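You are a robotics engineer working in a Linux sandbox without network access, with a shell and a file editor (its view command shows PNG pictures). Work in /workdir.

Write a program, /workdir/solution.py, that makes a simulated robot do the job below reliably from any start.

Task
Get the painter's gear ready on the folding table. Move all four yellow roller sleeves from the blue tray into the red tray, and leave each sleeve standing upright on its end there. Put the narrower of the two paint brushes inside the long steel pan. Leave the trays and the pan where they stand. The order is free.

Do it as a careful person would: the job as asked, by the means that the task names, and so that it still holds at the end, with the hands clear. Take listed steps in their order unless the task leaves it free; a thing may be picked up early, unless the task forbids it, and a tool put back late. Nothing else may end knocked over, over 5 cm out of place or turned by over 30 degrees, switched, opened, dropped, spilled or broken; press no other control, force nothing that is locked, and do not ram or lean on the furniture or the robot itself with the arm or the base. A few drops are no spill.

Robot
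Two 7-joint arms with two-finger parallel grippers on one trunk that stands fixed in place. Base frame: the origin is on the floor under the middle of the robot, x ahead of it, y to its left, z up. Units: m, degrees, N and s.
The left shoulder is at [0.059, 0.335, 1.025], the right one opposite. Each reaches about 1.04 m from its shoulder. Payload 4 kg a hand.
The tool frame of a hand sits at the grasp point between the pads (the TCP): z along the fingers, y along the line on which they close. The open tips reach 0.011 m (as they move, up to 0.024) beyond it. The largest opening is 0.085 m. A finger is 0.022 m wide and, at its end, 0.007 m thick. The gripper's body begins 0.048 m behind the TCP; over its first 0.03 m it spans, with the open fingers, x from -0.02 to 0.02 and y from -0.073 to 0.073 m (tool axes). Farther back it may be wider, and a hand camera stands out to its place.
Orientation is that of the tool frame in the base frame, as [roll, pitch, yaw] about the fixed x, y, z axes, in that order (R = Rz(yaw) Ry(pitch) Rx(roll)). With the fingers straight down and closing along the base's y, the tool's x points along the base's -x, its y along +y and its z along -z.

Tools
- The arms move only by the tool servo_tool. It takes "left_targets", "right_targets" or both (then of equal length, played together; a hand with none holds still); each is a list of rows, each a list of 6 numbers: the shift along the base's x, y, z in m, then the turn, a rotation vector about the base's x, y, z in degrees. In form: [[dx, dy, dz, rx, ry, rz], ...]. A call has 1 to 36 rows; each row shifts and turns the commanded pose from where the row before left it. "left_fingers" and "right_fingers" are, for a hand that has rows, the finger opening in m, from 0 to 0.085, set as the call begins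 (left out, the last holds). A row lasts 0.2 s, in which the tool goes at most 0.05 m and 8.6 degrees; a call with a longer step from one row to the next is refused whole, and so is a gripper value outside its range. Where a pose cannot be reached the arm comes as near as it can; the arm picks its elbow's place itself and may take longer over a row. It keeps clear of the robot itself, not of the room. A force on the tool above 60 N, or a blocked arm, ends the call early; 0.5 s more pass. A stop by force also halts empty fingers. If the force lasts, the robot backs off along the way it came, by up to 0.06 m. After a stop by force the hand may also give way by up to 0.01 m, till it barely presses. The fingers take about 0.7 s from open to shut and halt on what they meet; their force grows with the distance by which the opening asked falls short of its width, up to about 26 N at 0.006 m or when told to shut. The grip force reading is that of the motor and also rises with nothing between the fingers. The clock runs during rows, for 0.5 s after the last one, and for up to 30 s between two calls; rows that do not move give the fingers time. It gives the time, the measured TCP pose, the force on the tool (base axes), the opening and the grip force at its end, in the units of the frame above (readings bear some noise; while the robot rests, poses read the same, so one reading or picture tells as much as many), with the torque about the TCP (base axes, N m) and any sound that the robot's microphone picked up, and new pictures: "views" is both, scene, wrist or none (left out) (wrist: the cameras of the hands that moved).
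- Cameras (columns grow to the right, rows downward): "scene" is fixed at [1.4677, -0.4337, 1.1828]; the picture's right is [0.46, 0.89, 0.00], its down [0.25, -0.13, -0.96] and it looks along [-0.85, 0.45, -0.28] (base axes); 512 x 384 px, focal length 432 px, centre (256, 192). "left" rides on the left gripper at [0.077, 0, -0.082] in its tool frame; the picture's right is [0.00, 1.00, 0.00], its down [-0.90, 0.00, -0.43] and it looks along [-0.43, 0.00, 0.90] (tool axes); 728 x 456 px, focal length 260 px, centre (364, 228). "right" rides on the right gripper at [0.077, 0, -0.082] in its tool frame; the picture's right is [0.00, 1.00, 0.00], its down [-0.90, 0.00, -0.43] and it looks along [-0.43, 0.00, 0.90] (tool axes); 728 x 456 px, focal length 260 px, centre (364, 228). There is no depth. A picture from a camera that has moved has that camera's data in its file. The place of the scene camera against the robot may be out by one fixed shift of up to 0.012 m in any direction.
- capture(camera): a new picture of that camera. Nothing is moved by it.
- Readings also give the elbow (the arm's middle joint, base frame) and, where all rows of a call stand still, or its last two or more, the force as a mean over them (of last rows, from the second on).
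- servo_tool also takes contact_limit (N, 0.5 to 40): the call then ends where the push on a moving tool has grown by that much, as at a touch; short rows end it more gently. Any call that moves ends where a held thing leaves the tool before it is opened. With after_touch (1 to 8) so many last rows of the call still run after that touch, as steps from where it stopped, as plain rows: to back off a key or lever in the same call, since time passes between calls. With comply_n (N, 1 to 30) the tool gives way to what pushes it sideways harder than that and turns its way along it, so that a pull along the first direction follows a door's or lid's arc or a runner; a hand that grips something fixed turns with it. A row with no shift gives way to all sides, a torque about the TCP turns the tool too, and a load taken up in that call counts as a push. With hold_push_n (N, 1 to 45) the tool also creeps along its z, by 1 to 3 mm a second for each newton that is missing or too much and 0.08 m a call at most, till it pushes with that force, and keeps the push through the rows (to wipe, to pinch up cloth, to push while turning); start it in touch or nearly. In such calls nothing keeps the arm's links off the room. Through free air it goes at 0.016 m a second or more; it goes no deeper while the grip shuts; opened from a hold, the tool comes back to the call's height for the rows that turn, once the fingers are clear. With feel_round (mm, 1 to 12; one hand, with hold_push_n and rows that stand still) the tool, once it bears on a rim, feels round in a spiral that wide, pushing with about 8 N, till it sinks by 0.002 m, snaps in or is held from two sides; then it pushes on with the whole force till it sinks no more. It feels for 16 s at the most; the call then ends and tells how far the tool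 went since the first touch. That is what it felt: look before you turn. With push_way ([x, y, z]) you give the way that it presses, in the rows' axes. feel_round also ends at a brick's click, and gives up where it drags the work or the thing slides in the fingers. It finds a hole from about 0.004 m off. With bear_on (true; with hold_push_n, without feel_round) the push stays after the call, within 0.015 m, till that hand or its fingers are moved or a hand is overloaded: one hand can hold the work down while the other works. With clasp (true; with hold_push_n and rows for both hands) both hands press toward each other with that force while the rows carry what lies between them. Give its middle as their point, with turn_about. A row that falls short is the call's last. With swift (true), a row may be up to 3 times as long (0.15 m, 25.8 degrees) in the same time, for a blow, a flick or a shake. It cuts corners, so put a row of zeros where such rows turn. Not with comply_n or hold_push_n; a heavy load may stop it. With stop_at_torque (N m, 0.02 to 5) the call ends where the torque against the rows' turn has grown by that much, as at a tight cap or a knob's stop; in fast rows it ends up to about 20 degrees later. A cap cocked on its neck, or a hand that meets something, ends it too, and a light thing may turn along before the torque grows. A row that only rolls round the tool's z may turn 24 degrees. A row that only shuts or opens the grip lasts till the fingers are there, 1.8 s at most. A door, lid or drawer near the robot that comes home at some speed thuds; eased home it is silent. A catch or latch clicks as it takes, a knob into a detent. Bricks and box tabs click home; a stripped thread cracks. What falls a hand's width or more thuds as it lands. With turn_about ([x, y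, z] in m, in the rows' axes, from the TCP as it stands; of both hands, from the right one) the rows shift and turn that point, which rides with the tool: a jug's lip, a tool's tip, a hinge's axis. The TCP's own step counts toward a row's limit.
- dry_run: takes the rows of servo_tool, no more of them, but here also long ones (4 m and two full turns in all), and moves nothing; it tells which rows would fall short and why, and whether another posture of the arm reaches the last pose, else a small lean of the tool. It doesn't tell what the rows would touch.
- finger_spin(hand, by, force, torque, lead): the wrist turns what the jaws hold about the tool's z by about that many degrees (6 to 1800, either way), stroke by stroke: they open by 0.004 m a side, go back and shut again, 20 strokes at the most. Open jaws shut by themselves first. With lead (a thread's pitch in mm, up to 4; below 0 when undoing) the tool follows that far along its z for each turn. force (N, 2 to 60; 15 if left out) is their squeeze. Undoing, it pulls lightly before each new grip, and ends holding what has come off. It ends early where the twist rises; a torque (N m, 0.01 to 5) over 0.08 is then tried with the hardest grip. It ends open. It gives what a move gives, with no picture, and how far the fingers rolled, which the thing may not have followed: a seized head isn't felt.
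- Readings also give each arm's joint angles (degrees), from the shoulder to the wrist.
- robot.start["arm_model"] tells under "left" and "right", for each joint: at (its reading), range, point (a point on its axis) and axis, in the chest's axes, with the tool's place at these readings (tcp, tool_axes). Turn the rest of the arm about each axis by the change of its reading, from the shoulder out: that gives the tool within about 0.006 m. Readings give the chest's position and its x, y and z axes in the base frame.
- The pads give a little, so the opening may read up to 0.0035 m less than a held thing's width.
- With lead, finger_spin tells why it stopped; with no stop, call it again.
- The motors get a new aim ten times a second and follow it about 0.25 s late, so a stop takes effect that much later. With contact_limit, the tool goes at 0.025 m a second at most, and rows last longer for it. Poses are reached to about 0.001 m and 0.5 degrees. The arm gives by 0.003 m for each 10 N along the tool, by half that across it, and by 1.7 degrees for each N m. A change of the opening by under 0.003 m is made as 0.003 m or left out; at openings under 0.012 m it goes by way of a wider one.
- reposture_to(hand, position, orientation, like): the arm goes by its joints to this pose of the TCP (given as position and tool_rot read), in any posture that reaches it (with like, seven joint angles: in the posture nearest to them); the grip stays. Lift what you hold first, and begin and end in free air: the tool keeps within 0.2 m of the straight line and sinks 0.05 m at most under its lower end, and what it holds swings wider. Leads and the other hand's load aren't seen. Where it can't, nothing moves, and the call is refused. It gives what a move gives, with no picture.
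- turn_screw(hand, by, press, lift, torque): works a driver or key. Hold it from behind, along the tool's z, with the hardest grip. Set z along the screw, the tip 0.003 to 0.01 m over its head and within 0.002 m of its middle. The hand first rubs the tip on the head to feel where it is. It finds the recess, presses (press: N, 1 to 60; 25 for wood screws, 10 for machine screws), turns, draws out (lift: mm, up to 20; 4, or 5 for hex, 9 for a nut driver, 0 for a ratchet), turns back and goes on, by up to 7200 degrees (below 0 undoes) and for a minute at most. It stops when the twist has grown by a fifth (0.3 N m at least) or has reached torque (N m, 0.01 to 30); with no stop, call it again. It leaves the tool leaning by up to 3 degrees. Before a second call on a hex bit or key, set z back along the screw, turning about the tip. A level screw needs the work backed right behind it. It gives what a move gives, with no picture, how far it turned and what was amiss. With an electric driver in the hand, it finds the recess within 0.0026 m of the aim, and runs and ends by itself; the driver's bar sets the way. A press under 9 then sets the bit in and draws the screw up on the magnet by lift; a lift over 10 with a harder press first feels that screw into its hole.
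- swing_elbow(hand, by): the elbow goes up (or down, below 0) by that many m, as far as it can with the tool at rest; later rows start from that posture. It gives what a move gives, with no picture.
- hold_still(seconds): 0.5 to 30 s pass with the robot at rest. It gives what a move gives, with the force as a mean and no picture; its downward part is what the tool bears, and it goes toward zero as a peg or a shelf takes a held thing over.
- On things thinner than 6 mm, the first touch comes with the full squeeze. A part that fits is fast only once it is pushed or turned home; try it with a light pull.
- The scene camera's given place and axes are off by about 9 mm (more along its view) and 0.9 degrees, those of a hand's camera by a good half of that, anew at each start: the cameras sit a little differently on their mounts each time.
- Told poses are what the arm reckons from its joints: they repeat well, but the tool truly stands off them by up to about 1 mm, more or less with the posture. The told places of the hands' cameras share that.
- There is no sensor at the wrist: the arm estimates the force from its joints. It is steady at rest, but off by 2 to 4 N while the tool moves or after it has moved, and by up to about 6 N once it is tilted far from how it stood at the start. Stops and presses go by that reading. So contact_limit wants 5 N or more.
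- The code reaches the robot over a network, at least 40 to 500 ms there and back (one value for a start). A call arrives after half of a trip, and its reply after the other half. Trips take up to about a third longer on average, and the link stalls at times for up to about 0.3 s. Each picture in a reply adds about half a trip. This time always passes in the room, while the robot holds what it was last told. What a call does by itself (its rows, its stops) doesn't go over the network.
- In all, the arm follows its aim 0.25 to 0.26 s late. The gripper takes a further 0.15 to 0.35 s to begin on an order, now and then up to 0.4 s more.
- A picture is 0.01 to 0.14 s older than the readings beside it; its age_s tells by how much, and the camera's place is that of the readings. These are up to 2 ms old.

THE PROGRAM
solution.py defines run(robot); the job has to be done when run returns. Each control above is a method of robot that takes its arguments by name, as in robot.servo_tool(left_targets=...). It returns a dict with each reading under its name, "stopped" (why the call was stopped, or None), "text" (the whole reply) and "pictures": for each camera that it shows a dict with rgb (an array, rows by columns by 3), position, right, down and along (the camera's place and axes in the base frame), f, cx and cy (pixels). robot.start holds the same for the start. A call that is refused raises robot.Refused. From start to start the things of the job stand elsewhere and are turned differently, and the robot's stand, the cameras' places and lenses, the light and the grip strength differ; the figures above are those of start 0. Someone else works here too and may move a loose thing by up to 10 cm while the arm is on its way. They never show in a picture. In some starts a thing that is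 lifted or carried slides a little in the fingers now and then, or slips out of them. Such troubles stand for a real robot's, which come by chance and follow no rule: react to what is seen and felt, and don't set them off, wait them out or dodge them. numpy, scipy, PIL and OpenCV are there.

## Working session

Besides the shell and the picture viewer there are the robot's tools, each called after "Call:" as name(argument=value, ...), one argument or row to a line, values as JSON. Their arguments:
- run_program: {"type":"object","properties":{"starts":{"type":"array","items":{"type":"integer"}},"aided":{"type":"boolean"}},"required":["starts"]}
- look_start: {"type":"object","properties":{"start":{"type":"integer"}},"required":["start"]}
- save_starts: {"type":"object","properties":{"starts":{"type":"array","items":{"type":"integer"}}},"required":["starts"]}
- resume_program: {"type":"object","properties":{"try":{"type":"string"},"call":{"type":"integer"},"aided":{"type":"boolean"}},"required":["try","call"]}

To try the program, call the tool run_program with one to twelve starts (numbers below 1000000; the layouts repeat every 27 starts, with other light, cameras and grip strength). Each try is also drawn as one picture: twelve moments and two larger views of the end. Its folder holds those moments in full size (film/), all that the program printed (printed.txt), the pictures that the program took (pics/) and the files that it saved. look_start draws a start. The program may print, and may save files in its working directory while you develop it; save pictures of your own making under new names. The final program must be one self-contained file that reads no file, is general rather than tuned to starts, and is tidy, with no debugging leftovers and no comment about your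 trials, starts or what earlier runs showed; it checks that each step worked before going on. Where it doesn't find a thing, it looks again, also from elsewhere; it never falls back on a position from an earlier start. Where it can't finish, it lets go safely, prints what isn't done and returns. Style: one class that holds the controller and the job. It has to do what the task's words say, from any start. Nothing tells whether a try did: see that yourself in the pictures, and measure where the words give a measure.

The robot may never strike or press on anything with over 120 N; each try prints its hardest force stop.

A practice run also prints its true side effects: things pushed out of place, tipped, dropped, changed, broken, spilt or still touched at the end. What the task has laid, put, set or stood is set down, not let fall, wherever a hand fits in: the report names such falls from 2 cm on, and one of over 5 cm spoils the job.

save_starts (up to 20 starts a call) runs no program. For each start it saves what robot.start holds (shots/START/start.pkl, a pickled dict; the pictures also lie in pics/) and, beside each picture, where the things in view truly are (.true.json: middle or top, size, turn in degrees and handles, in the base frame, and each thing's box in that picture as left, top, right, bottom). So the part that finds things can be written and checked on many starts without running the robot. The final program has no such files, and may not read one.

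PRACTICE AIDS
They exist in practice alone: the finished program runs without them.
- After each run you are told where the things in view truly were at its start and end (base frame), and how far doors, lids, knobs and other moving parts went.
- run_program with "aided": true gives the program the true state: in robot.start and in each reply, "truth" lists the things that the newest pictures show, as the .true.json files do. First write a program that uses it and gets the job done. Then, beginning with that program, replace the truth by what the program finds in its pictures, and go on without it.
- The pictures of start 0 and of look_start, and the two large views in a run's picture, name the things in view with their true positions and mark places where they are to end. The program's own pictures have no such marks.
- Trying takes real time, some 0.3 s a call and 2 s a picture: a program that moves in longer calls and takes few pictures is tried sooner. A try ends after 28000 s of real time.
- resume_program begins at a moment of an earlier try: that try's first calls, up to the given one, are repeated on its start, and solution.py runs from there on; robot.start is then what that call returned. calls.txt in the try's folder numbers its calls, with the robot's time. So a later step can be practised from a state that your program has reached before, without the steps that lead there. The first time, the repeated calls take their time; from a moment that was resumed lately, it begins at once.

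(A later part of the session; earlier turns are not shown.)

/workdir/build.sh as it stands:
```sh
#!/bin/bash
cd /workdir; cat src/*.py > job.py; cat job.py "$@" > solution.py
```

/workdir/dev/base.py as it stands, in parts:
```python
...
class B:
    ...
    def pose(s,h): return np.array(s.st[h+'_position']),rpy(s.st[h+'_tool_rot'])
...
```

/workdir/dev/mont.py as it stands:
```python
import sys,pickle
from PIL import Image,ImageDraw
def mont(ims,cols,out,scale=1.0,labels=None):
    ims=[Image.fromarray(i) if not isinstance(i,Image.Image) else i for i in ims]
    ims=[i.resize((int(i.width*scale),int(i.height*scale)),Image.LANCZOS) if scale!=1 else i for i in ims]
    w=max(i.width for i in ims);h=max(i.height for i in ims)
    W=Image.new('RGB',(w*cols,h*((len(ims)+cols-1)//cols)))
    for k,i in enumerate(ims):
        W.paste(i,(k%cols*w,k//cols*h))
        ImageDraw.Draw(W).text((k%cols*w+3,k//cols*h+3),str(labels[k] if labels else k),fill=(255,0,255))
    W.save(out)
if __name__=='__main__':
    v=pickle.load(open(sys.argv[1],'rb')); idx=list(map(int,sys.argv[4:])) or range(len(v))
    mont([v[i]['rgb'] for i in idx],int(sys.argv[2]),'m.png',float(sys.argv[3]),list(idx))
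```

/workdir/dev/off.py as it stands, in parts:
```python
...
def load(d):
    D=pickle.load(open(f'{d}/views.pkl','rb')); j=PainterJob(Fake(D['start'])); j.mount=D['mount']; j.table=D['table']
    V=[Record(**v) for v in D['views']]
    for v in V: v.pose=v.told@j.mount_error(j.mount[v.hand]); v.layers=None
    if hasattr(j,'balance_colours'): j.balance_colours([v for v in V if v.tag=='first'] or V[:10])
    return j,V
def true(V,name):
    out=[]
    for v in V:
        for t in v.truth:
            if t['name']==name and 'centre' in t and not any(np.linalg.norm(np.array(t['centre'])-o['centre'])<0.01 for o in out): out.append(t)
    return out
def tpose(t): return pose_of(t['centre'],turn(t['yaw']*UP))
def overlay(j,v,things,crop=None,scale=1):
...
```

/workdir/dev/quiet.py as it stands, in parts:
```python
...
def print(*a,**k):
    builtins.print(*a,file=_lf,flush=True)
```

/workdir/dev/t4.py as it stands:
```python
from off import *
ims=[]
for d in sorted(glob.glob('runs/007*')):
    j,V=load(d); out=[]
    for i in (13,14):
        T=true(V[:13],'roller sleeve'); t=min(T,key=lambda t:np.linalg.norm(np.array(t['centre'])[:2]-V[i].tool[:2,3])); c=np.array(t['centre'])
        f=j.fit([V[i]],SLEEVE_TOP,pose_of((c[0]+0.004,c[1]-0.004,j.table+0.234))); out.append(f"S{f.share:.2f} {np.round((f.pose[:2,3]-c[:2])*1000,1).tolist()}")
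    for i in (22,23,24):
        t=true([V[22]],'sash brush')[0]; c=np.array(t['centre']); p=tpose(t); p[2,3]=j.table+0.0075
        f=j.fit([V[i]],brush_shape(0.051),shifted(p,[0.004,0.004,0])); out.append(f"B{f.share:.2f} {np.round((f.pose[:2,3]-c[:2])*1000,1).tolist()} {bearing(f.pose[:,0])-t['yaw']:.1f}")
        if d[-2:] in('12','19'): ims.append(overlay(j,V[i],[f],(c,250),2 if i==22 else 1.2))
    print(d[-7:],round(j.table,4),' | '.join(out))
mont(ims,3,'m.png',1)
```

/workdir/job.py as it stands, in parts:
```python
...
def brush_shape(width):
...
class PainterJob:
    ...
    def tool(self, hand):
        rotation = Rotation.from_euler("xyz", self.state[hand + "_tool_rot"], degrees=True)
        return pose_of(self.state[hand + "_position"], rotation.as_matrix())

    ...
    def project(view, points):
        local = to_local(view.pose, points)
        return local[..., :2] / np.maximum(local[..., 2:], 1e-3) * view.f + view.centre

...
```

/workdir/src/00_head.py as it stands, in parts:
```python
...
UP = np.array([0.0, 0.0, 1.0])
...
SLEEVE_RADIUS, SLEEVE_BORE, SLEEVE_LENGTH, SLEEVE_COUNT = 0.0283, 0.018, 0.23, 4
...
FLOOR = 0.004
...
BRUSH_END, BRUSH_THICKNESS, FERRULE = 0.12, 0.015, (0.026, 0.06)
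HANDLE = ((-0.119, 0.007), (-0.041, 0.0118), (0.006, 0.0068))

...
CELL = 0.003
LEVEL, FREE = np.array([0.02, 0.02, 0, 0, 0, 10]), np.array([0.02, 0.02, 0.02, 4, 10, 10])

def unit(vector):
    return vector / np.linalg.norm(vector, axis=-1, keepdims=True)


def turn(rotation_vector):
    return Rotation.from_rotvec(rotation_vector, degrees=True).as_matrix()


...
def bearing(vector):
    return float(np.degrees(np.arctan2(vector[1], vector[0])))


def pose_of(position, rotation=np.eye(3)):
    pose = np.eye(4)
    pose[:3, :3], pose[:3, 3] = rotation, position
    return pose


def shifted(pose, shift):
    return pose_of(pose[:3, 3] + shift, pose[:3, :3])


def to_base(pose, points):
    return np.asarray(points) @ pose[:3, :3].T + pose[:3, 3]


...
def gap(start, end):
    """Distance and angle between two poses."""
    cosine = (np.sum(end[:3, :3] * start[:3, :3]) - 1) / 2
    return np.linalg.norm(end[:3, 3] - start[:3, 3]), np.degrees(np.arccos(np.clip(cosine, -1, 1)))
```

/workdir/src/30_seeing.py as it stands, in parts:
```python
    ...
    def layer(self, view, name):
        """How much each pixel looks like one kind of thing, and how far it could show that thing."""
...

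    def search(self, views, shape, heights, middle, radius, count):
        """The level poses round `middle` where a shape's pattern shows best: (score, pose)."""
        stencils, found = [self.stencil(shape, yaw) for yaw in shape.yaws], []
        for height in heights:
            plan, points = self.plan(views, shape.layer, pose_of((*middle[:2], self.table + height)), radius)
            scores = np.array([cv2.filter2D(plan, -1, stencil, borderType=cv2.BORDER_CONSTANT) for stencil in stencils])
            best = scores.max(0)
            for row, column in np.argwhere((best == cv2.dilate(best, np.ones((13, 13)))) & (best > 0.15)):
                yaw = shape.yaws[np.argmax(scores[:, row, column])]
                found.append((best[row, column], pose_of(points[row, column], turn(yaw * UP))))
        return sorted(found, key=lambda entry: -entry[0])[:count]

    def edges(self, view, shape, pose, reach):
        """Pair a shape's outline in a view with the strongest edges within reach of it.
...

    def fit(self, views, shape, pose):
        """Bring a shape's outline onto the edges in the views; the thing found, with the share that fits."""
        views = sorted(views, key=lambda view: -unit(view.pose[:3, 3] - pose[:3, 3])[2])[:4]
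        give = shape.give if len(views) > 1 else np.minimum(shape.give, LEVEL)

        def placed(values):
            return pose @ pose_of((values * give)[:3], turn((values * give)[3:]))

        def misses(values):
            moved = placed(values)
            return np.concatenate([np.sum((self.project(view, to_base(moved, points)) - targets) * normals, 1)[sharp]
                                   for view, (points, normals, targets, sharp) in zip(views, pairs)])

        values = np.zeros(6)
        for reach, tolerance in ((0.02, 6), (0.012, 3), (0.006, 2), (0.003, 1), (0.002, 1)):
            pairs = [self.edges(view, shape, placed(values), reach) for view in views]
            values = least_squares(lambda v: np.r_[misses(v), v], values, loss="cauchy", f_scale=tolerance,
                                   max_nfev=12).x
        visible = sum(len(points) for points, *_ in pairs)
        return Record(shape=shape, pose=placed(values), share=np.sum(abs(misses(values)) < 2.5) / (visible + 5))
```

View /workdir/m.png

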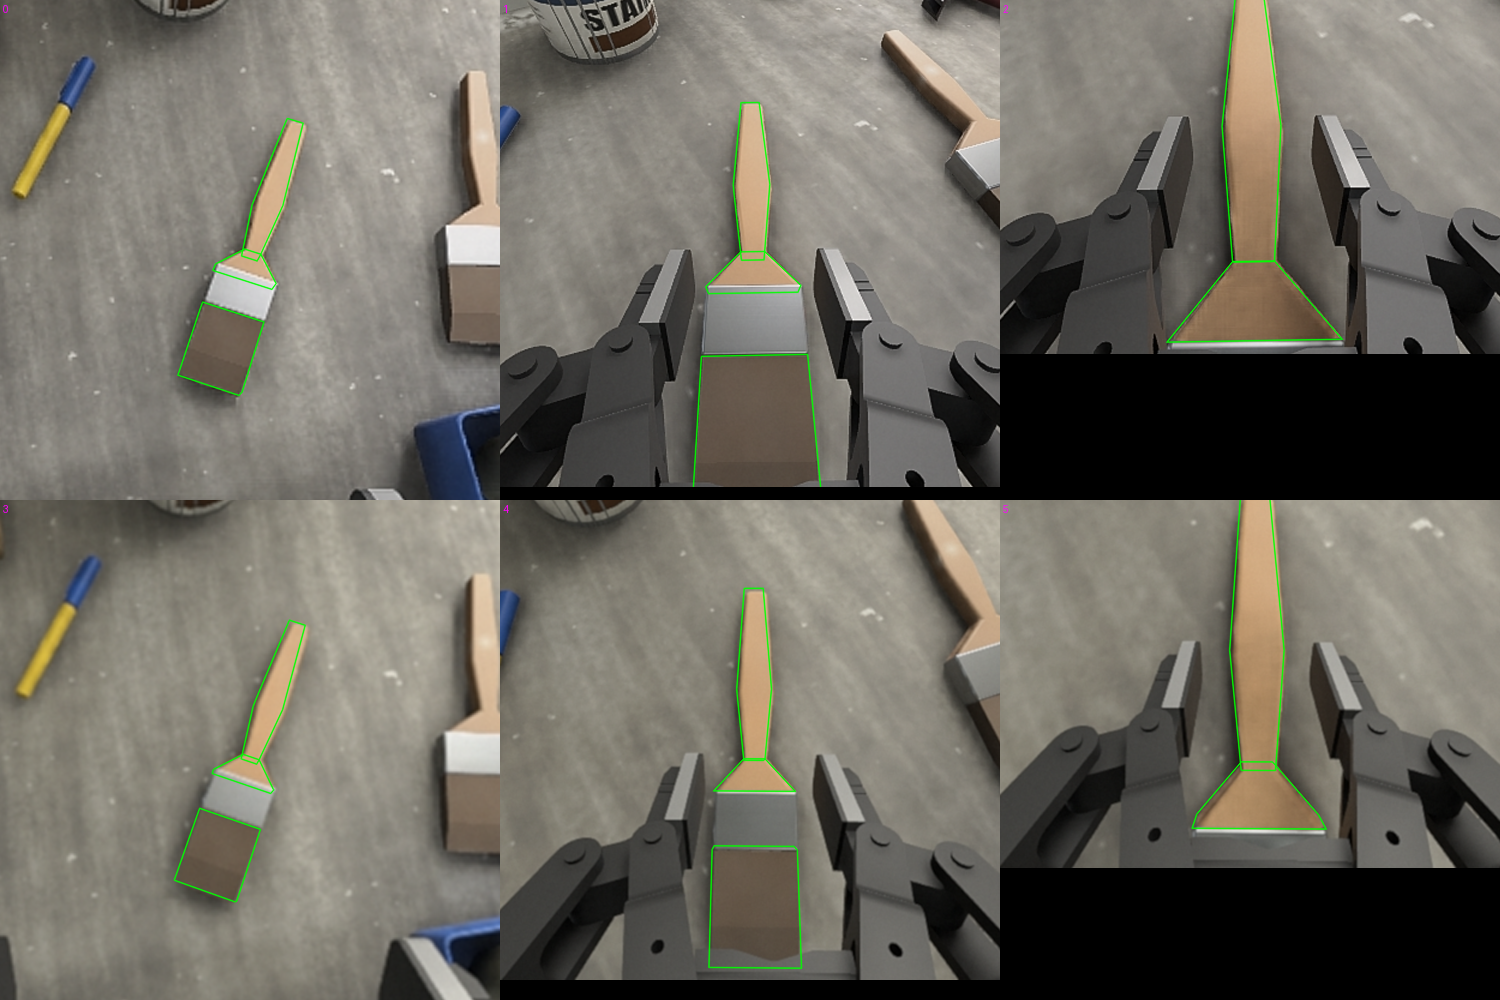

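```bash
cd /workdir; python3 - <<'E'
s=open('src/30_seeing.py').read()
a=s.index('    def fit(self')
s=s[:a]+'''    def fit(self, views, shape, pose, give=None):
        """Bring a shape's outline onto the edges in the views; the thing found, with the share that fits."""
        views = sorted(views, key=lambda view: -unit(view.pose[:3, 3] - pose[:3, 3])[2])[:4]
        slacks = [1 + 0.001 * view.f / gap(view.pose, pose)[0] for view in views]
        give = shape.give if give is None else give

        def placed(values):
            return pose @ pose_of((values * give)[:3], turn((values * give)[3:]))

        def misses(values):
            moved = placed(values)
            return np.concatenate([
                np.sum((self.project(view, to_base(moved, points)) - targets) * normals, 1)[sharp] / slack
                for view, slack, (points, normals, targets, sharp) in zip(views, slacks, pairs)])

        values = np.zeros(6)
        for reach, tolerance in ((0.02, 4), (0.012, 3), (0.006, 2), (0.003, 1), (0.003, 1)):
            pairs = [self.edges(view, shape, placed(values), reach) for view in views]
            values = least_squares(lambda v: np.r_[misses(v), v], values, loss="cauchy", f_scale=tolerance,
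                                   max_nfev=12).x
        visible = sum(len(points) for points, *_ in pairs)
        return Record(shape=shape, pose=placed(values), visible=visible,
                      share=np.sum(abs(misses(values)) < 1.5) / (visible + 3))

'''
open('src/30_seeing.py','w').write(s)
s=open('src/00_head.py').read()
s=s.replace("HANDLE = ((-0.119, 0.007), (-0.041, 0.0118), (0.006, 0.0068))","HANDLE = ((-0.119, 0.0075), (-0.041, 0.0123), (0.006, 0.0075))")
open('src/00_head.py','w').write(s)
E
./build.sh; sed -i 's/shifted(p,\[0.004,0.004,0\]))/shifted(p,[0.004,0.004,0]),LEVEL)/' dev/t4.py; python3 dev/t4.py
cat > dev/t5.py <<'E'
from off import *
ims=[]
for d in sorted(glob.glob('runs/007*')):
    j,V=load(d); F=V[27:30]; T=true(F[::-1],'sash brush'); print(d[-7:],T[0] if T else None)
    pan=np.array(true(V,'mud pan')[0]['centre']); sh=brush_shape(0.051)
    t=time.time(); C=j.search(F,sh,(0.008,0.045,0.085),pan,0.45,7); fs=[j.fit(F,sh,p) for _,p in C]
    print('   %.1fs'%(time.time()-t),' | '.join(f"{sc:.2f}/{f.share:.2f} {np.round(f.pose[:3,3],3).tolist()} y{bearing(f.pose[:,0]):.0f} p{np.degrees(np.arcsin(f.pose[2,0])):.0f} r{np.degrees(np.arcsin(f.pose[2,1])):.0f}" for (sc,_),f in zip(C,fs)))
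    near=[f for f in fs if np.linalg.norm(f.pose[:2,3]-pan[:2])<0.2]
    if near:
        f=max(near,key=lambda f:f.share); ims.append(overlay(j,F[0],[f],(f.pose[:3,3],190),1.5))
mont(ims,4,'m.png',1)
E
python3 dev/t5.py
```

```text
start12 0.7396 S0.89 [1.0, -0.5] | S0.89 [0.8, -0.5] | B0.78 [1.7, -3.1] 0.1 | B0.78 [1.9, -2.8] 0.0 | B0.81 [1.8, -2.6] 0.0
start14 0.7385 S0.89 [1.8, -0.2] | S0.89 [2.0, -0.3] | B0.85 [2.3, -1.2] -0.1 | B0.75 [2.6, -1.6] -0.0 | B0.86 [2.9, -2.3] -0.0
start17 0.7393 S0.89 [-1.6, 0.1] | S0.74 [-2.4, -0.3] | B0.85 [0.2, 2.4] 0.1 | B0.77 [-0.3, 2.0] -0.1 | B0.86 [0.3, 1.1] -0.0
start18 0.7399 S0.89 [2.3, 0.7] | S0.89 [2.2, 0.6] | B0.87 [2.7, -0.2] -0.5 | B0.69 [3.1, -0.6] -0.0 | B0.88 [3.1, -0.8] 0.1
start19 0.7415 S0.89 [-1.3, -0.4] | S0.89 [-0.8, -0.1] | B0.78 [-1.7, -1.3] 0.4 | B0.80 [-1.8, -2.1] -0.1 | B0.87 [-0.8, -2.9] 0.2
start24 0.7388 S0.89 [-0.5, 0.6] | S0.89 [-1.3, 0.5] | B0.85 [1.4, 1.5] 0.2 | B0.77 [1.3, 1.7] -0.1 | B0.88 [1.7, 1.7] 0.0
_start5 0.741 S0.89 [-1.2, -0.9] | S0.89 [-1.0, -0.8] | B0.89 [-1.1, -1.8] -0.6 | B0.77 [-1.2, -1.8] -0.1 | B0.88 [-1.0, -1.9] -0.1
_start9 0.739 S0.89 [1.6, 0.3] | S0.89 [1.5, 0.3] | B0.78 [2.2, 1.4] 0.2 | B0.76 [2.8, 0.6] -0.0 | B0.88 [2.6, 0.9] 0.1
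start12 {'name': 'sash brush', 'centre': [0.668, 0.221, 0.752], 'size': [0.242, 0.052, 0.016], 'yaw': 84.0, 'tilt': 180, 'foot_top_z': [0.743, 0.761]}
   1.1s 0.82/0.85 [0.668, 0.217, 0.755] y84 p0 r-15 | 0.64/0.66 [0.955, -0.079, 0.752] y165 p1 r15 | 0.62/0.86 [0.668, 0.217, 0.755] y84 p0 r-15 | 0.58/0.66 [0.955, -0.079, 0.752] y165 p1 r16 | 0.49/0.47 [1.11, 0.466, 0.809] y79 p-11 r45 | 0.49/0.47 [1.089, 0.418, 0.832] y84 p-6 r46 | 0.48/0.62 [0.955, -0.077, 0.756] y166 p-1 r15
start14 {'name': 'sash brush', 'centre': [0.638, 0.292, 0.752], 'size': [0.242, 0.052, 0.016], 'yaw': 91.0, 'tilt': 180, 'foot_top_z': [0.743, 0.761]}
   1.1s 0.82/0.86 [0.639, 0.29, 0.754] y91 p-1 r2 | 0.66/0.63 [0.907, -0.028, 0.749] y165 p1 r15 | 0.65/0.86 [0.639, 0.29, 0.754] y91 p-1 r2 | 0.57/0.63 [0.906, -0.028, 0.749] y165 p1 r15 | 0.49/0.43 [1.057, 0.548, 0.815] y-100 p11 r-47 | 0.47/0.49 [0.906, -0.025, 0.758] y167 p0 r13 | 0.45/0.47 [1.049, 0.472, 0.824] y-87 p-3 r-49
start17 {'name': 'sash brush', 'centre': [0.818, 0.282, 0.748], 'size': [0.242, 0.052, 0.016], 'yaw': 87.0, 'tilt': 0, 'foot_top_z': [0.739, 0.757]}
   1.1s 0.79/0.85 [0.816, 0.282, 0.748] y87 p0 r13 | 0.64/0.85 [0.816, 0.282, 0.748] y87 p0 r13 | 0.62/0.62 [0.905, -0.026, 0.748] y165 p1 r16 | 0.54/0.62 [0.905, -0.026, 0.748] y165 p1 r17 | 0.49/0.43 [1.047, 0.533, 0.824] y-96 p6 r-47 | 0.47/0.42 [0.826, 0.464, 0.746] y-92 p-0 r-14 | 0.45/0.46 [1.049, 0.478, 0.821] y-89 p-1 r-48
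start18 {'name': 'sash brush', 'centre': [0.75, 0.36, 0.748], 'size': [0.242, 0.052, 0.016], 'yaw': 90.0, 'tilt': 0, 'foot_top_z': [0.739, 0.757]}
   1.1s 0.78/0.88 [0.75, 0.358, 0.752] y90 p1 r17 | 0.64/0.65 [0.908, 0.072, 0.75] y165 p1 r14 | 0.62/0.89 [0.75, 0.358, 0.752] y90 p1 r17 | 0.57/0.66 [0.908, 0.072, 0.751] y165 p1 r15 | 0.48/0.43 [1.056, 0.634, 0.816] y-94 p4 r-47 | 0.47/0.65 [0.908, 0.073, 0.753] y165 p0 r14 | 0.45/0.47 [1.041, 0.573, 0.834] y-89 p-0 r-48
start19 {'name': 'sash brush', 'centre': [0.644, 0.245, 0.787], 'size': [0.242, 0.052, 0.016], 'yaw': 96.0, 'tilt': 160, 'foot_top_z': [0.738, 0.836]}
   1.1s 0.64/0.72 [0.642, 0.242, 0.79] y96 p-22 r3 | 0.64/0.64 [0.904, -0.03, 0.749] y165 p1 r14 | 0.55/0.64 [0.904, -0.03, 0.75] y165 p1 r16 | 0.51/0.72 [0.642, 0.242, 0.79] y96 p-22 r3 | 0.49/0.45 [1.078, 0.573, 0.788] y-102 p13 r-46 | 0.48/0.72 [0.642, 0.241, 0.79] y96 p-21 r-12 | 0.46/0.57 [0.903, -0.029, 0.754] y166 p2 r15
start24 {'name': 'sash brush', 'centre': [0.662, 0.327, 0.827], 'size': [0.242, 0.052, 0.016], 'yaw': 104.0, 'tilt': 3, 'foot_top_z': [0.817, 0.837]}
   1.1s 0.79/0.77 [0.663, 0.328, 0.826] y104 p-1 r-1 | 0.65/0.67 [0.904, -0.025, 0.751] y165 p2 r14 | 0.59/0.67 [0.904, -0.025, 0.751] y165 p2 r13 | 0.49/0.42 [1.052, 0.541, 0.817] y-98 p9 r-46 | 0.48/0.58 [0.905, -0.021, 0.758] y167 p-2 r14 | 0.48/0.47 [1.048, 0.475, 0.821] y-85 p-5 r-48 | 0.40/0.76 [0.663, 0.328, 0.826] y104 p-1 r-1
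_start5 {'name': 'sash brush', 'centre': [0.74, 0.397, 0.748], 'size': [0.242, 0.052, 0.016], 'yaw': 103.0, 'tilt': 0, 'foot_top_z': [0.739, 0.757]}
   1.1s 0.77/0.82 [0.738, 0.394, 0.751] y103 p-0 r-13 | 0.64/0.64 [0.904, 0.071, 0.751] y165 p1 r14 | 0.61/0.84 [0.738, 0.394, 0.75] y103 p-0 r-2 | 0.56/0.64 [0.903, 0.072, 0.751] y165 p1 r16 | 0.51/0.46 [1.041, 0.573, 0.829] y-88 p-2 r-48 | 0.50/0.40 [1.043, 0.617, 0.828] y-92 p1 r-47 | 0.46/0.60 [0.902, 0.071, 0.755] y166 p3 r16
_start9 {'name': 'sash brush', 'centre': [0.892, 0.067, 0.748], 'size': [0.242, 0.052, 0.016], 'yaw': 150.0, 'tilt': 0, 'foot_top_z': [0.739, 0.757]}
   1.0s 0.77/0.78 [0.893, 0.069, 0.749] y150 p-1 r4 | 0.64/0.64 [0.906, -0.125, 0.75] y165 p0 r13 | 0.63/0.80 [0.893, 0.069, 0.749] y150 p-1 r4 | 0.57/0.64 [0.906, -0.124, 0.751] y165 p0 r15 | 0.47/0.43 [1.058, 0.447, 0.814] y-99 p9 r-47 | 0.47/0.58 [0.906, -0.117, 0.767] y169 p-10 r4 | 0.44/0.49 [1.044, 0.371, 0.829] y87 p-3 r48
```

View /workdir/m.png

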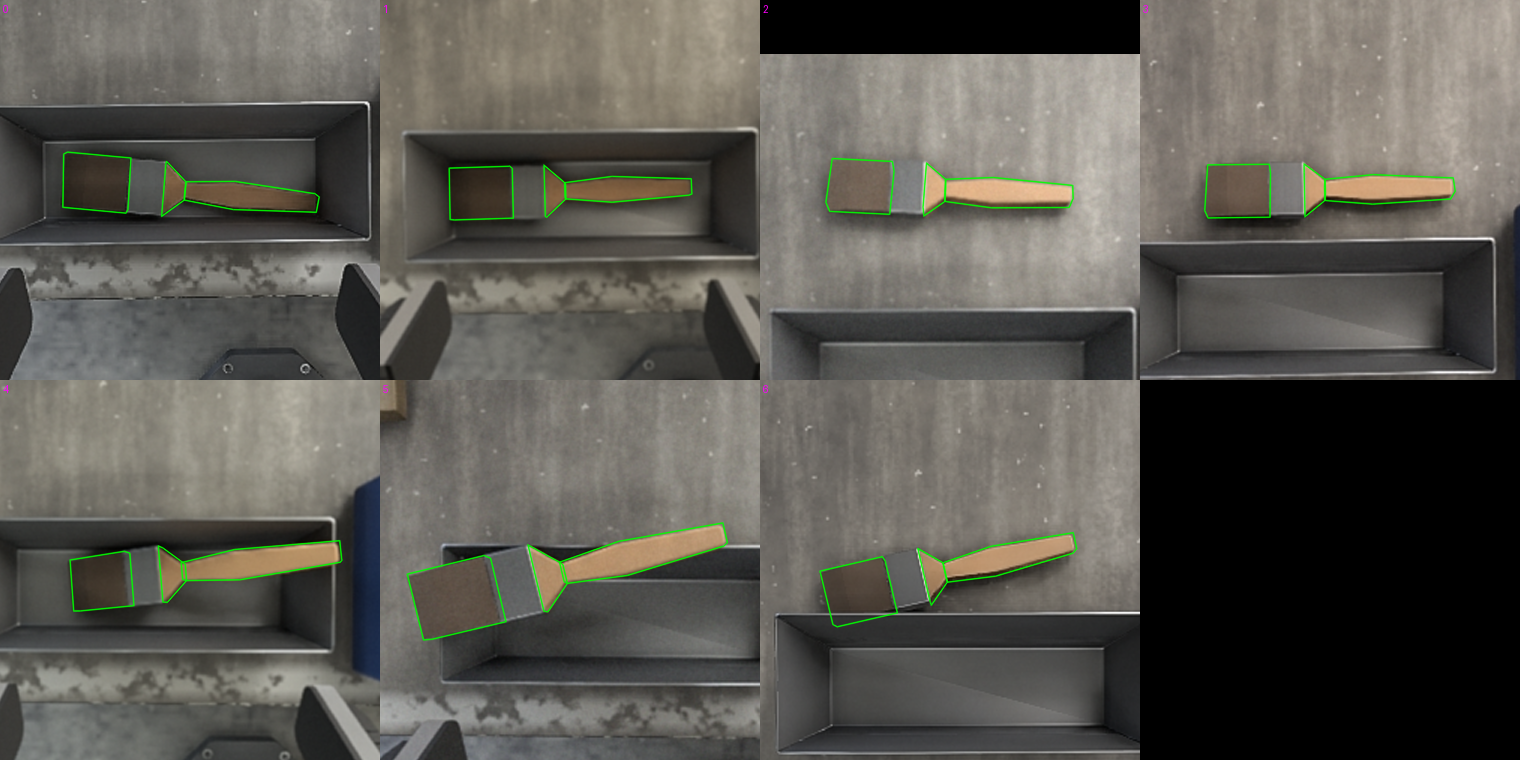

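```bash
cd /workdir; python3 - <<'E'
s=open('src/00_head.py').read()
s=s.replace("LEVEL, FREE = np.array([0.02, 0.02, 0, 0, 0, 10]), np.array([0.02, 0.02, 0.02, 4, 10, 10])","LEVEL, FREE = np.array([0.02, 0.02, 0, 0, 0, 10]), np.array([0.02, 0.02, 0.02, 0, 15, 10])")
open('src/00_head.py','w').write(s)
E
cat > src/05_shapes.py <<'E'
def box(half_length, half_width, middle=0.0):
    return np.array([(-1, -1), (1, -1), (1, 1), (-1, 1)]) * (half_length, half_width) + (middle, 0)


def circle(radius):
    angles = np.radians(np.arange(0, 360, 30))
    return radius * np.c_[np.cos(angles), np.sin(angles)]


def mirrored(side):
    return np.r_[side, np.array(side)[::-1] * (1, -1)]


def solid(*slices):
    return np.vstack([np.c_[outline, np.full(len(outline), z)] for outline, z in slices])


def box_distance(points, half_sizes):
    beyond = abs(points) - half_sizes
    return np.linalg.norm(np.maximum(beyond, 0), axis=-1) + np.minimum(beyond.max(-1), 0)


def sleeve_distance(along, across):
    return box_distance(np.c_[along, np.linalg.norm(across, axis=1)], (SLEEVE_LENGTH / 2, SLEEVE_RADIUS))


# A shape has a pattern that marks it in a plan of one colour layer, convex parts whose outline is
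# fitted to the pictures, and a function that gives the distance of points from it.

def container_shape(layer, size):
    """The origin is the middle of the rim, with x along the length."""
    def distance(points):
        depth = -points[:, 2]
        section = size.rim + np.clip(depth / size.height, 0, 1)[:, None] * np.subtract(size.foot, size.rim)
        beyond = box_distance(points[:, :2], section)
        wall = box_distance(np.c_[beyond + size.wall / 2, depth - size.height], (size.wall / 2, size.height))
        return np.minimum(wall, np.maximum(beyond, size.height - FLOOR - depth))

    thin_rim = ((0.012, -1), (0.003, 1), (-0.003, -1), (-0.012, 0))
    bands, least = (thin_rim, 0.15) if layer == "steel" else (((0.015, -1), (0, 1), (-0.012, 0)), 0.3)
    return Record(layer=layer, outline=layer, least=least, yaws=range(0, 180, 3), give=LEVEL, size=size,
                  pattern=[(box(*np.add(size.rim, grown)), value) for grown, value in bands],
                  parts=[solid((box(*size.rim), 0), (box(*size.foot), -size.height))], distance=distance)


def brush_shape(width):
    def distance(points):
        half_widths = np.interp(points[:, 0], *zip(*HANDLE, (FERRULE[0], width / 2)))
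        return box_distance(points, np.c_[np.broadcast_arrays(BRUSH_END, half_widths, BRUSH_THICKNESS / 2)])

    bristles = box((BRUSH_END - FERRULE[1]) / 2, width / 2, (BRUSH_END + FERRULE[1]) / 2)
    wood = [mirrored(HANDLE), mirrored([HANDLE[-1], (FERRULE[0], width / 2)]), bristles]
    margin = mirrored([(-BRUSH_END - 0.012, 0.025), (0, 0.025), (BRUSH_END + 0.012, width / 2 + 0.025)])
    return Record(layer="wood", outline="wood", least=0.45, yaws=range(0, 360, 4), give=FREE, width=width,
                  pattern=[(margin, -1), *((part, 1) for part in wood)], distance=distance,
                  parts=[solid((part, -BRUSH_THICKNESS / 3), (part, BRUSH_THICKNESS / 2)) for part in wood])


# A standing sleeve has its origin at its top, a fallen one in its middle, with x along it.
STANDING = Record(layer="yellow", outline="dark", least=0.4, yaws=[0], give=LEVEL * (1, 1, 0, 0, 0, 0),
                  pattern=[(circle(SLEEVE_RADIUS), 1), (circle(SLEEVE_BORE), -1)],
                  parts=[solid((circle(SLEEVE_BORE), 0))],
                  distance=lambda points: sleeve_distance(points[:, 2] + SLEEVE_LENGTH / 2, points[:, :2]))
FALLEN = Record(layer="yellow", outline="yellow", least=0.35, yaws=range(0, 180, 5), give=FREE,
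                pattern=[(box(SLEEVE_LENGTH / 2 + 0.015, SLEEVE_RADIUS + 0.015), -1),
                         (box(SLEEVE_LENGTH / 2, SLEEVE_RADIUS), 1)],
                parts=[solid(*((circle(SLEEVE_RADIUS), end * SLEEVE_LENGTH / 2) for end in (-1, 1)))[:, ::-1]],
                distance=lambda points: sleeve_distance(points[:, 0], points[:, 1:]))


E
python3 - <<'E'
s=open('/workdir/src/30_seeing.py').read()
s=s.replace('''    def search(self, views, shape, heights, middle, radius, count):
        """The level poses round `middle` where a shape's pattern shows best: (score, pose)."""''','''    def search(self, views, shape, heights):
        """The level poses at these heights over the table where a shape's pattern shows: (score, pose)."""''')
s=s.replace('''pose_of((*middle[:2], self.table + height)), radius)''','''pose_of((0.85, 0, self.table + height)), 0.75)''')
s=s.replace("(best > 0.15)","(best > shape.least)")
s=s.replace("key=lambda entry: -entry[0])[:count]","key=lambda entry: -entry[0])")
s+='''    def find(self, views, shape, heights, tries, adapt=None):
        """The distinct things of a shape in the views, the clearest first."""
        fits = []
        for score, pose in self.search(views, shape, heights)[:tries]:
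            thing = self.fit(views, shape, pose)
            fits.append((score, adapt(views, thing) if adapt else thing))
        things = []
        for _, thing in sorted(fits, key=lambda entry: -entry[0] * entry[1].share):
            if thing.share > 0.55 and all(gap(thing.pose, other.pose)[0] > 0.04 for other in things):
                things.append(thing)
        return things

    def find_container(self, views, layer, size):
        return next(iter(self.find(views, container_shape(layer, size), [size.height], 3)), None)

    def find_sleeves(self, views):
        sleeves = self.find(views, STANDING, [FLOOR + SLEEVE_LENGTH], 8)
        if len(sleeves) < SLEEVE_COUNT:
            rest = [self.without(view, sleeves) for view in views]
            sleeves += self.find(rest, FALLEN, (0.03, 0.06, 0.09), 8)
        return sleeves[:SLEEVE_COUNT]

    def without(self, view, standing):
        """A copy of a view in which these standing sleeves count as hidden."""
        seen = self.layer(view, "yellow")[1].copy()
        body = solid(*((circle(SLEEVE_RADIUS + 0.004), z) for z in (0, -SLEEVE_LENGTH)))
        for sleeve in standing:
            pixels = np.clip(self.project(view, to_base(sleeve.pose, body)), -4000, 4000)
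            cv2.fillConvexPoly(seen, cv2.convexHull(np.int32(pixels)), 0)
        return Record(**{**vars(view), "layers": {**view.layers, "seen": seen}})

    def measure_brush(self, views, brush):
        """Fit a brush again with the width that its bristles show, and level if it lies on the table."""
        plan, _ = self.plan(views, "wood", brush.pose @ pose_of((np.mean([FERRULE[1], BRUSH_END]), 0, 0.005)), 0.07)
        profile = plan[:, abs(np.arange(len(plan)) - len(plan) // 2) < 0.02 / CELL].mean(1)
        width = CELL * np.sum(np.clip(5 * profile / (profile.max() + 1e-6) - 2, 0, 1))
        brush = self.fit(views, brush_shape(max(width, 0.02)), brush.pose)
        if to_base(brush.pose, [(-BRUSH_END, 0, 0), (BRUSH_END, 0, 0)])[:, 2].max() > self.table + 0.022:
            return brush
        level = pose_of((*brush.pose[:2, 3], self.table + BRUSH_THICKNESS / 2), turn(bearing(brush.pose[:, 0]) * UP))
        return self.fit(views, brush.shape, level, LEVEL)

    def find_brushes(self, views):
        """The narrower and the wider brush; both have to show, to be told apart."""
        brushes = self.find(views, brush_shape(0.06), (0.008, 0.045, 0.085), 8, self.measure_brush)[:2]
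        brushes.sort(key=lambda brush: brush.shape.width)
        if len(brushes) < 2 or brushes[1].shape.width - brushes[0].shape.width < 0.008:
            return None, None
        return brushes

'''
open('/workdir/src/30_seeing.py','w').write(s)
E
./build.sh; cat > dev/t6.py <<'E'
from off import *
ims=[]
def D(f): return 'None' if f is None else f"{f.share:.2f} {np.round(f.pose[:3,3],3).tolist()} y{bearing(f.pose[:,0]):.0f} p{np.degrees(np.arcsin(f.pose[2,0])):.0f}"+(f" w{f.shape.width:.3f}" if hasattr(f.shape,'width') else '')
for d in sorted(glob.glob('runs/007*')):
    j,V=load(d); F=V[18:22]; t=time.time(); S=j.find_sleeves(F); print(d[-7:],'%.1fs'%(time.time()-t),' | '.join(D(s) for s in S))
    for t in true(F[::-1],'roller sleeve'):
        if t['tilt']>5: print('     true',t)
    if any(s.shape is FALLEN for s in S): ims+=[overlay(j,v,S) for v in (F[0],F[3])]
    t=time.time(); B=j.find_brushes(V[:13]); print('   first','%.1fs'%(time.time()-t),' | '.join(D(b) for b in B)); 
    print('   drop ',' | '.join(D(b) for b in j.find_brushes(V[27:30])))
    b=B[0]; t=true([V[22]],'sash brush')[0]; p=tpose(t); p[2,3]=j.table+0.0075
    for i in (25,26):
        G=shifted(V[24].tool,0.015*V[24].tool[:3,2]); guess=V[i].tool@np.linalg.inv(G)@p
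        f=j.fit([V[i]],b.shape,guess,np.array([0.01,0.001,0.003,0,10,2])); tt=true([V[i]],'sash brush')
        print('   held',D(f),'guess',np.round(guess[:3,3],3).tolist(),'true',tt and (tt[0]['centre'],tt[0]['tilt']))
mont(ims,2,'m.png',0.9)
E
python3 dev/t6.py
```

```text
start12 0.3s 0.97 [0.646, -0.041, 0.974] y0 p0 | 0.97 [0.736, -0.041, 0.974] y0 p0 | 0.89 [0.647, -0.445, 0.974] y0 p0 | 0.93 [0.736, -0.39, 0.974] y0 p0
   first 4.7s 0.82 [0.95, 0.112, 0.747] y150 p0 w0.052 | 0.66 [0.956, -0.084, 0.747] y168 p0 w0.077
   drop  0.78 [0.666, 0.218, 0.747] y84 p0 w0.051 | 0.70 [0.956, -0.085, 0.747] y168 p0 w0.078
   held 0.76 [0.91, 0.132, 0.857] y151 p0 w0.052 guess [0.908, 0.136, 0.857] true ([0.908, 0.136, 0.858], 0)
   held 0.76 [0.681, 0.226, 0.863] y91 p0 w0.052 guess [0.68, 0.23, 0.863] true ([0.68, 0.23, 0.864], 0)
start14 0.2s 0.93 [0.687, 0.01, 0.972] y0 p0 | 0.89 [0.598, -0.393, 0.972] y0 p0 | 0.95 [0.687, -0.343, 0.972] y0 p0 | 0.91 [0.597, 0.01, 0.972] y0 p0
   first 4.1s 0.87 [0.9, 0.164, 0.746] y149 p0 w0.051 | 0.75 [0.906, -0.032, 0.746] y168 p0 w0.075
   drop  0.80 [0.638, 0.291, 0.746] y91 p0 w0.054 | 0.70 [0.906, -0.032, 0.746] y168 p0 w0.077
   held 0.80 [0.859, 0.184, 0.856] y149 p-1 w0.051 guess [0.859, 0.185, 0.857] true ([0.858, 0.185, 0.858], 0)
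   held 0.76 [0.631, 0.287, 0.858] y90 p-7 w0.051 guess [0.63, 0.283, 0.858] true ([0.63, 0.284, 0.86], 0)
start17 0.2s 0.96 [0.685, -0.3, 0.973] y0 p0 | 0.91 [0.594, -0.393, 0.973] y0 p0 | 0.93 [0.684, 0.01, 0.973] y0 p0 | 0.92 [0.594, 0.01, 0.973] y0 p0
   first 4.1s 0.84 [0.898, 0.167, 0.747] y149 p0 w0.051 | 0.75 [0.904, -0.03, 0.747] y168 p0 w0.075
   drop  0.84 [0.817, 0.283, 0.747] y87 p0 w0.051 | 0.66 [0.903, -0.029, 0.747] y168 p0 w0.078
   held 0.76 [0.857, 0.186, 0.856] y149 p0 w0.051 guess [0.858, 0.185, 0.857] true ([0.857, 0.184, 0.858], 0)
   held 0.72 [0.63, 0.285, 0.86] y89 p-1 w0.051 guess [0.631, 0.283, 0.86] true ([0.631, 0.284, 0.861], 1)
start18 2.0s 0.93 [0.687, 0.111, 0.974] y0 p0 | 0.89 [0.597, 0.111, 0.974] y0 p0 | 0.91 [0.598, -0.293, 0.974] y0 p0 | 0.68 [0.7, -0.258, 0.794] y89 p-14
     true {'name': 'roller sleeve', 'centre': [0.698, -0.257, 0.802], 'size': [0.058, 0.055, 0.23], 'yaw': -40.0, 'tilt': 74, 'foot_top_z': [0.736, 0.868]}
   first 4.4s 0.83 [0.901, 0.264, 0.747] y150 p0 w0.051 | 0.79 [0.908, 0.068, 0.747] y168 p0 w0.074
   drop  0.86 [0.751, 0.358, 0.747] y90 p0 w0.051 | 0.67 [0.908, 0.068, 0.747] y168 p0 w0.078
   held 0.71 [0.852, 0.288, 0.861] y150 p-5 w0.051 guess [0.857, 0.285, 0.857] true ([0.858, 0.285, 0.858], 0)
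   held 0.71 [0.634, 0.393, 0.862] y89 p-8 w0.051 guess [0.63, 0.385, 0.86] true ([0.631, 0.386, 0.86], 0)
start19 0.3s 0.90 [0.594, -0.392, 0.975] y0 p0 | 0.87 [0.684, -0.254, 0.975] y0 p0 | 0.79 [0.683, 0.008, 0.975] y0 p0 | 0.77 [0.593, 0.008, 0.975] y0 p0
   first 4.7s 0.85 [0.896, 0.163, 0.749] y150 p0 w0.053 | 0.75 [0.904, -0.033, 0.749] y168 p0 w0.075
   drop  0.70 [0.642, 0.242, 0.789] y96 p-22 w0.053 | 0.66 [0.903, -0.032, 0.749] y168 p0 w0.077
   held 0.76 [0.857, 0.183, 0.859] y151 p1 w0.053 guess [0.858, 0.185, 0.859] true ([0.859, 0.186, 0.858], 0)
   held 0.69 [0.629, 0.291, 0.862] y91 p-8 w0.053 guess [0.63, 0.284, 0.862] true ([0.63, 0.284, 0.861], 0)
start24 2.5s 0.92 [0.596, -0.394, 0.973] y0 p0 | 0.93 [0.685, 0.01, 0.973] y0 p0 | 0.91 [0.595, 0.01, 0.973] y0 p0 | 0.98 [0.687, -0.302, 0.801] y90 p16
     true {'name': 'roller sleeve', 'centre': [0.686, -0.302, 0.802], 'size': [0.058, 0.055, 0.23], 'yaw': 0.0, 'tilt': 106, 'foot_top_z': [0.744, 0.86]}
   first 5.2s 0.87 [0.899, 0.166, 0.746] y150 p0 w0.051 | 0.74 [0.906, -0.031, 0.746] y168 p0 w0.075
   drop  0.78 [0.663, 0.327, 0.826] y104 p-1 w0.049 | 0.68 [0.905, -0.03, 0.746] y168 p0 w0.076
   held 0.74 [0.859, 0.187, 0.856] y149 p-1 w0.051 guess [0.858, 0.185, 0.857] true ([0.858, 0.186, 0.858], 0)
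   held 0.74 [0.631, 0.285, 0.858] y90 p-1 w0.051 guess [0.631, 0.285, 0.859] true ([0.631, 0.285, 0.86], 0)
_start5 0.3s 0.93 [0.684, 0.108, 0.975] y0 p0 | 0.94 [0.683, -0.179, 0.975] y0 p0 | 0.89 [0.593, 0.107, 0.975] y0 p0 | 0.90 [0.598, -0.292, 0.975] y0 p0
   first 5.0s 0.84 [0.898, 0.263, 0.749] y150 p0 w0.051 | 0.79 [0.904, 0.066, 0.749] y168 p0 w0.075
   drop  0.85 [0.739, 0.395, 0.749] y103 p0 w0.048 | 0.66 [0.903, 0.068, 0.749] y168 p0 w0.078
   held 0.73 [0.856, 0.282, 0.857] y150 p-1 w0.051 guess [0.859, 0.285, 0.858] true ([0.858, 0.285, 0.857], 0)
   held 0.74 [0.628, 0.384, 0.859] y90 p-2 w0.051 guess [0.631, 0.384, 0.86] true ([0.63, 0.385, 0.86], 0)
_start9 0.2s 0.97 [0.686, -0.089, 0.973] y0 p0 | 0.93 [0.69, -0.368, 0.973] y0 p0 | 0.89 [0.596, -0.492, 0.973] y0 p0 | 0.91 [0.597, -0.089, 0.973] y0 p0
   first 4.9s 0.85 [0.901, 0.066, 0.746] y150 p0 w0.052 | 0.74 [0.905, -0.13, 0.746] y168 p0 w0.076
   drop  0.78 [0.894, 0.069, 0.746] y150 p0 w0.051 | 0.70 [0.906, -0.13, 0.746] y168 p0 w0.078
   held 0.90 [0.875, 0.077, 0.785] y150 p1 w0.052 guess [0.872, 0.079, 0.814] true ([0.892, 0.067, 0.748], 0)
   held 0.00 [0.631, 0.184, 0.86] y90 p-0 w0.052 guess [0.631, 0.184, 0.86] true ([0.892, 0.067, 0.748], 0)
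```

View /workdir/m.png

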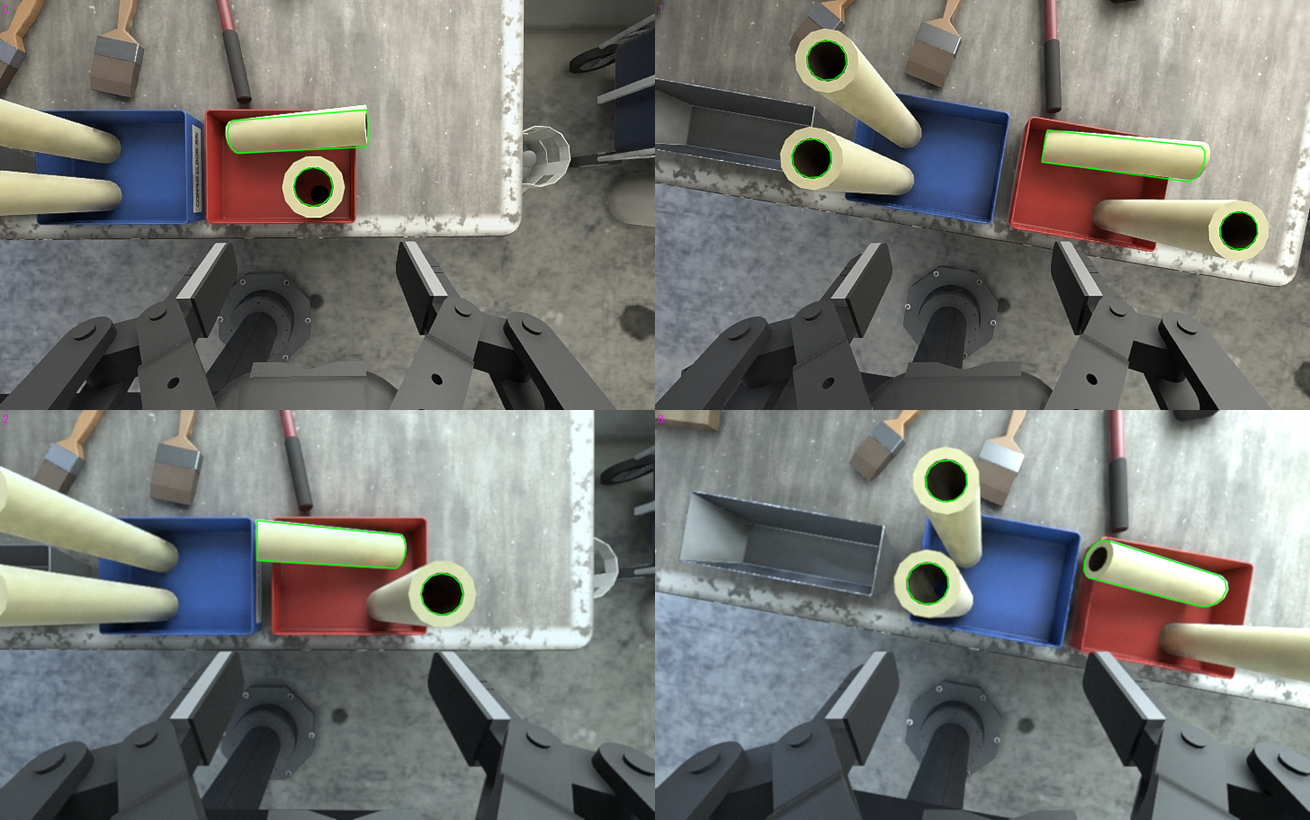

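```bash
cd /workdir
python3 - <<'E'
import pickle,numpy as np
D=pickle.load(open('runs/007_start12/views.pkl','rb'))['start']
for h in('left','right'):
    a=D['arm_model'][h]; print(h,a['at'],a['range'])
E
ls runs | tr '\n' ' '; ls runs/007_start12; grep -h "g[0-9.]* F" runs/007_start12/log.txt | cut -c1-170 | sed -n '14,40p'
```

```text
left [-17.75, 23.08, -61.27, 86.37, 20.26, 82.55, 135.87] [[-175.0, 175.0], [-126.0, 126.0], [-175.0, 175.0], [2.0, 145.0], [-175.0, 175.0], [-117.0, 117.0], [-175.0, 175.0]]
right [-27.29, 10.66, -54.24, 81.87, 8.7, 91.67, 153.82] [[-175.0, 175.0], [-126.0, 126.0], [-175.0, 175.0], [2.0, 145.0], [-175.0, 175.0], [-117.0, 117.0], [-175.0, 175.0]]
003_start0 004_start0 004_start12 004_start2 005_start1 005_start10 005_start11 005_start13 005_start14 005_start3 005_start4 005_start5 005_start6 005_start7 005_start8 005_start9 006_start15 006_start16 006_start17 006_start18 006_start19 006_start20 006_start21 006_start22 006_start23 006_start24 006_start25 006_start26 007_start12 007_start14 007_start17 007_start18 007_start19 007_start24 007_start5 007_start9 calls.txt
film
film.png
log.txt
pics
printed.txt
solution.py
views.pkl
  24.6 l n11 [0.6007, 0.0196, 1.1094] tw-25 ti30 err1.0 o0.0851 g0.0 F[1.1, 1.8, 0.2] j[12, 25, -32, 74, 24, 56, -21]  
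  26.9 l n8 [0.7408, 0.1504, 1.0795] tw-10 ti38 err1.0 o0.0851 g0.0 F[-0.3, -0.5, -0.5] j[2, 32, -25, 72, 28, 43, -24]  
  31.2 l n18 [0.4001, 0.5, 1.1196] tw-0 ti15 err0.4 o0.0851 g0.1 F[0.0, 0.2, 0.2] j[-51, 0, -17, 95, -9, 72, 35]  
  35.6 r n19 [0.5997, -0.0199, 1.1104] tw25 ti30 err0.5 o0.0851 g0.0 F[0.3, -1.3, 1.0] j[9, 26, -37, 74, 27, 57, -24]  
  37.8 r n7 [0.6445, -0.1602, 1.0298] tw0 ti28 err0.6 o0.0851 g0.1 F[-0.3, 0.6, 0.5] j[4, 27, -26, 84, 31, 49, -41] {'right_fingers': 0.085} 
  39.6 r n6 [0.6444, -0.1597, 0.9464] tw0 ti28 err0.9 o0.0851 g0.1 F[-1.1, -0.9, 2.2] j[8, 31, -21, 93, 37, 36, -49]  
  42.7 r n5 [0.6439, -0.1595, 0.9495] tw0 ti28 err2.8 o0.037 g7.2 F[0.8, 0.2, 5.3] j[8, 31, -21, 93, 37, 36, -49] {'right_fingers': 0.034} 
  44.3 r n5 [0.6439, -0.1595, 0.9495] tw0 ti28 err2.8 o0.037 g7.0 F[0.9, 0.1, 5.2] j[8, 31, -21, 93, 37, 36, -49] {'right_fingers': 0.034} 
  46.4 r n8 [0.6445, -0.16, 1.0303] tw0 ti28 err0.6 o0.037 g6.6 F[-1.0, -0.9, -1.6] j[5, 27, -25, 84, 30, 48, -41]  
  50.8 r n19 [0.6443, -0.444, 1.0295] tw0 ti28 err0.9 o0.037 g6.6 F[1.0, 1.8, 0.5] j[-38, 26, -35, 88, 15, 43, 1]  
  52.7 r n6 [0.6444, -0.443, 0.9668] tw0 ti28 err1.2 o0.037 g7.0 F[0.1, 0.2, 1.6] j[-36, 30, -32, 94, 18, 33, -1]  
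  54.7 r n7 [0.6446, -0.4444, 0.9498] tw0 ti28 err9.8 o0.037 g6.8 F[-0.9, 0.0, 1.6] j[-35, 31, -30, 96, 19, 30, -2] {'contact_limit': 6.0} stopped in row 7 (right hand): 
  56.7 r n5 [0.6446, -0.4443, 0.9497] tw0 ti28 err0.1 o0.0663 g0.0 F[-0.6, 0.1, 0.7] j[-35, 31, -30, 96, 19, 30, -2] {'right_fingers': 0.066} 
  58.0 r n2 [0.6446, -0.4443, 0.9498] tw0 ti28 err0.1 o0.0851 g0.1 F[-0.6, 0.1, 0.7] j[-35, 31, -30, 96, 19, 30, -2] {'right_fingers': 0.085} 
  60.0 r n7 [0.6451, -0.4438, 1.0398] tw-0 ti28 err0.3 o0.0851 g0.0 F[0.3, 0.1, -0.5] j[-37, 26, -34, 86, 14, 45, 2]  
  62.8 r n11 [0.735, -0.1594, 1.0289] tw-0 ti28 err1.3 o0.0851 g0.0 F[-0.6, -2.2, 0.4] j[7, 38, -23, 64, 29, 56, -33] {'right_fingers': 0.085} 
  64.7 r n6 [0.7349, -0.1599, 0.9463] tw-0 ti28 err0.7 o0.0851 g0.1 F[-0.5, 0.7, 2.5] j[8, 42, -19, 73, 32, 44, -38]  
  67.5 r n5 [0.7348, -0.1592, 0.9491] tw-0 ti28 err2.3 o0.0363 g7.6 F[-0.4, -0.4, 5.4] j[8, 41, -19, 73, 32, 44, -39] {'right_fingers': 0.034} 
  69.0 r n5 [0.7349, -0.1592, 0.9491] tw-0 ti28 err2.2 o0.0363 g7.7 F[-0.4, -0.3, 5.3] j[8, 41, -19, 73, 32, 44, -39] {'right_fingers': 0.034} 
  71.7 r n8 [0.7346, -0.1601, 1.0298] tw-0 ti28 err0.5 o0.0363 g7.0 F[0.9, -1.5, -1.6] j[6, 38, -23, 64, 30, 56, -34]  
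  75.3 r n15 [0.7346, -0.3769, 1.0294] tw-0 ti28 err0.8 o0.0363 g7.1 F[0.4, 1.5, 1.2] j[-21, 36, -30, 71, 22, 50, -10]  
  77.0 r n6 [0.7349, -0.4569, 1.029] tw-0 ti28 err1.1 o0.0848 g0.0 F[1.5, 1.4, 1.9] j[-29, 38, -31, 68, 19, 51, 0] {'right_fingers': 0.085} 
  78.4 r n4 [0.7344, -0.4562, 1.0995] tw-0 ti28 err1.4 o0.0848 g0.1 F[0.4, -0.2, -1.4] j[-28, 36, -32, 57, 17, 63, 2]  
  81.0 r n10 [0.5496, -0.2999, 1.0792] tw-1 ti25 err0.9 o0.0848 g0.1 F[0.9, 0.6, 0.1] j[-26, 11, -36, 96, 13, 51, -16]  
  83.1 r n7 [0.7195, -0.2993, 1.0788] tw-0 ti30 err1.5 o0.0848 g0.0 F[0.0, -0.9, 0.0] j[-14, 32, -32, 70, 26, 55, -20]  
  85.7 r n10 [0.7198, -0.0497, 1.0796] tw10 ti33 err0.5 o0.0848 g0.0 F[-0.6, -1.0, 0.3] j[14, 38, -29, 60, 35, 58, -34]  
  87.8 r n7 [0.5497, -0.0497, 1.0798] tw10 ti25 err0.5 o0.0848 g0.1 F[1.1, -0.5, 0.4] j[14, 22, -31, 82, 28, 60, -42]  
```

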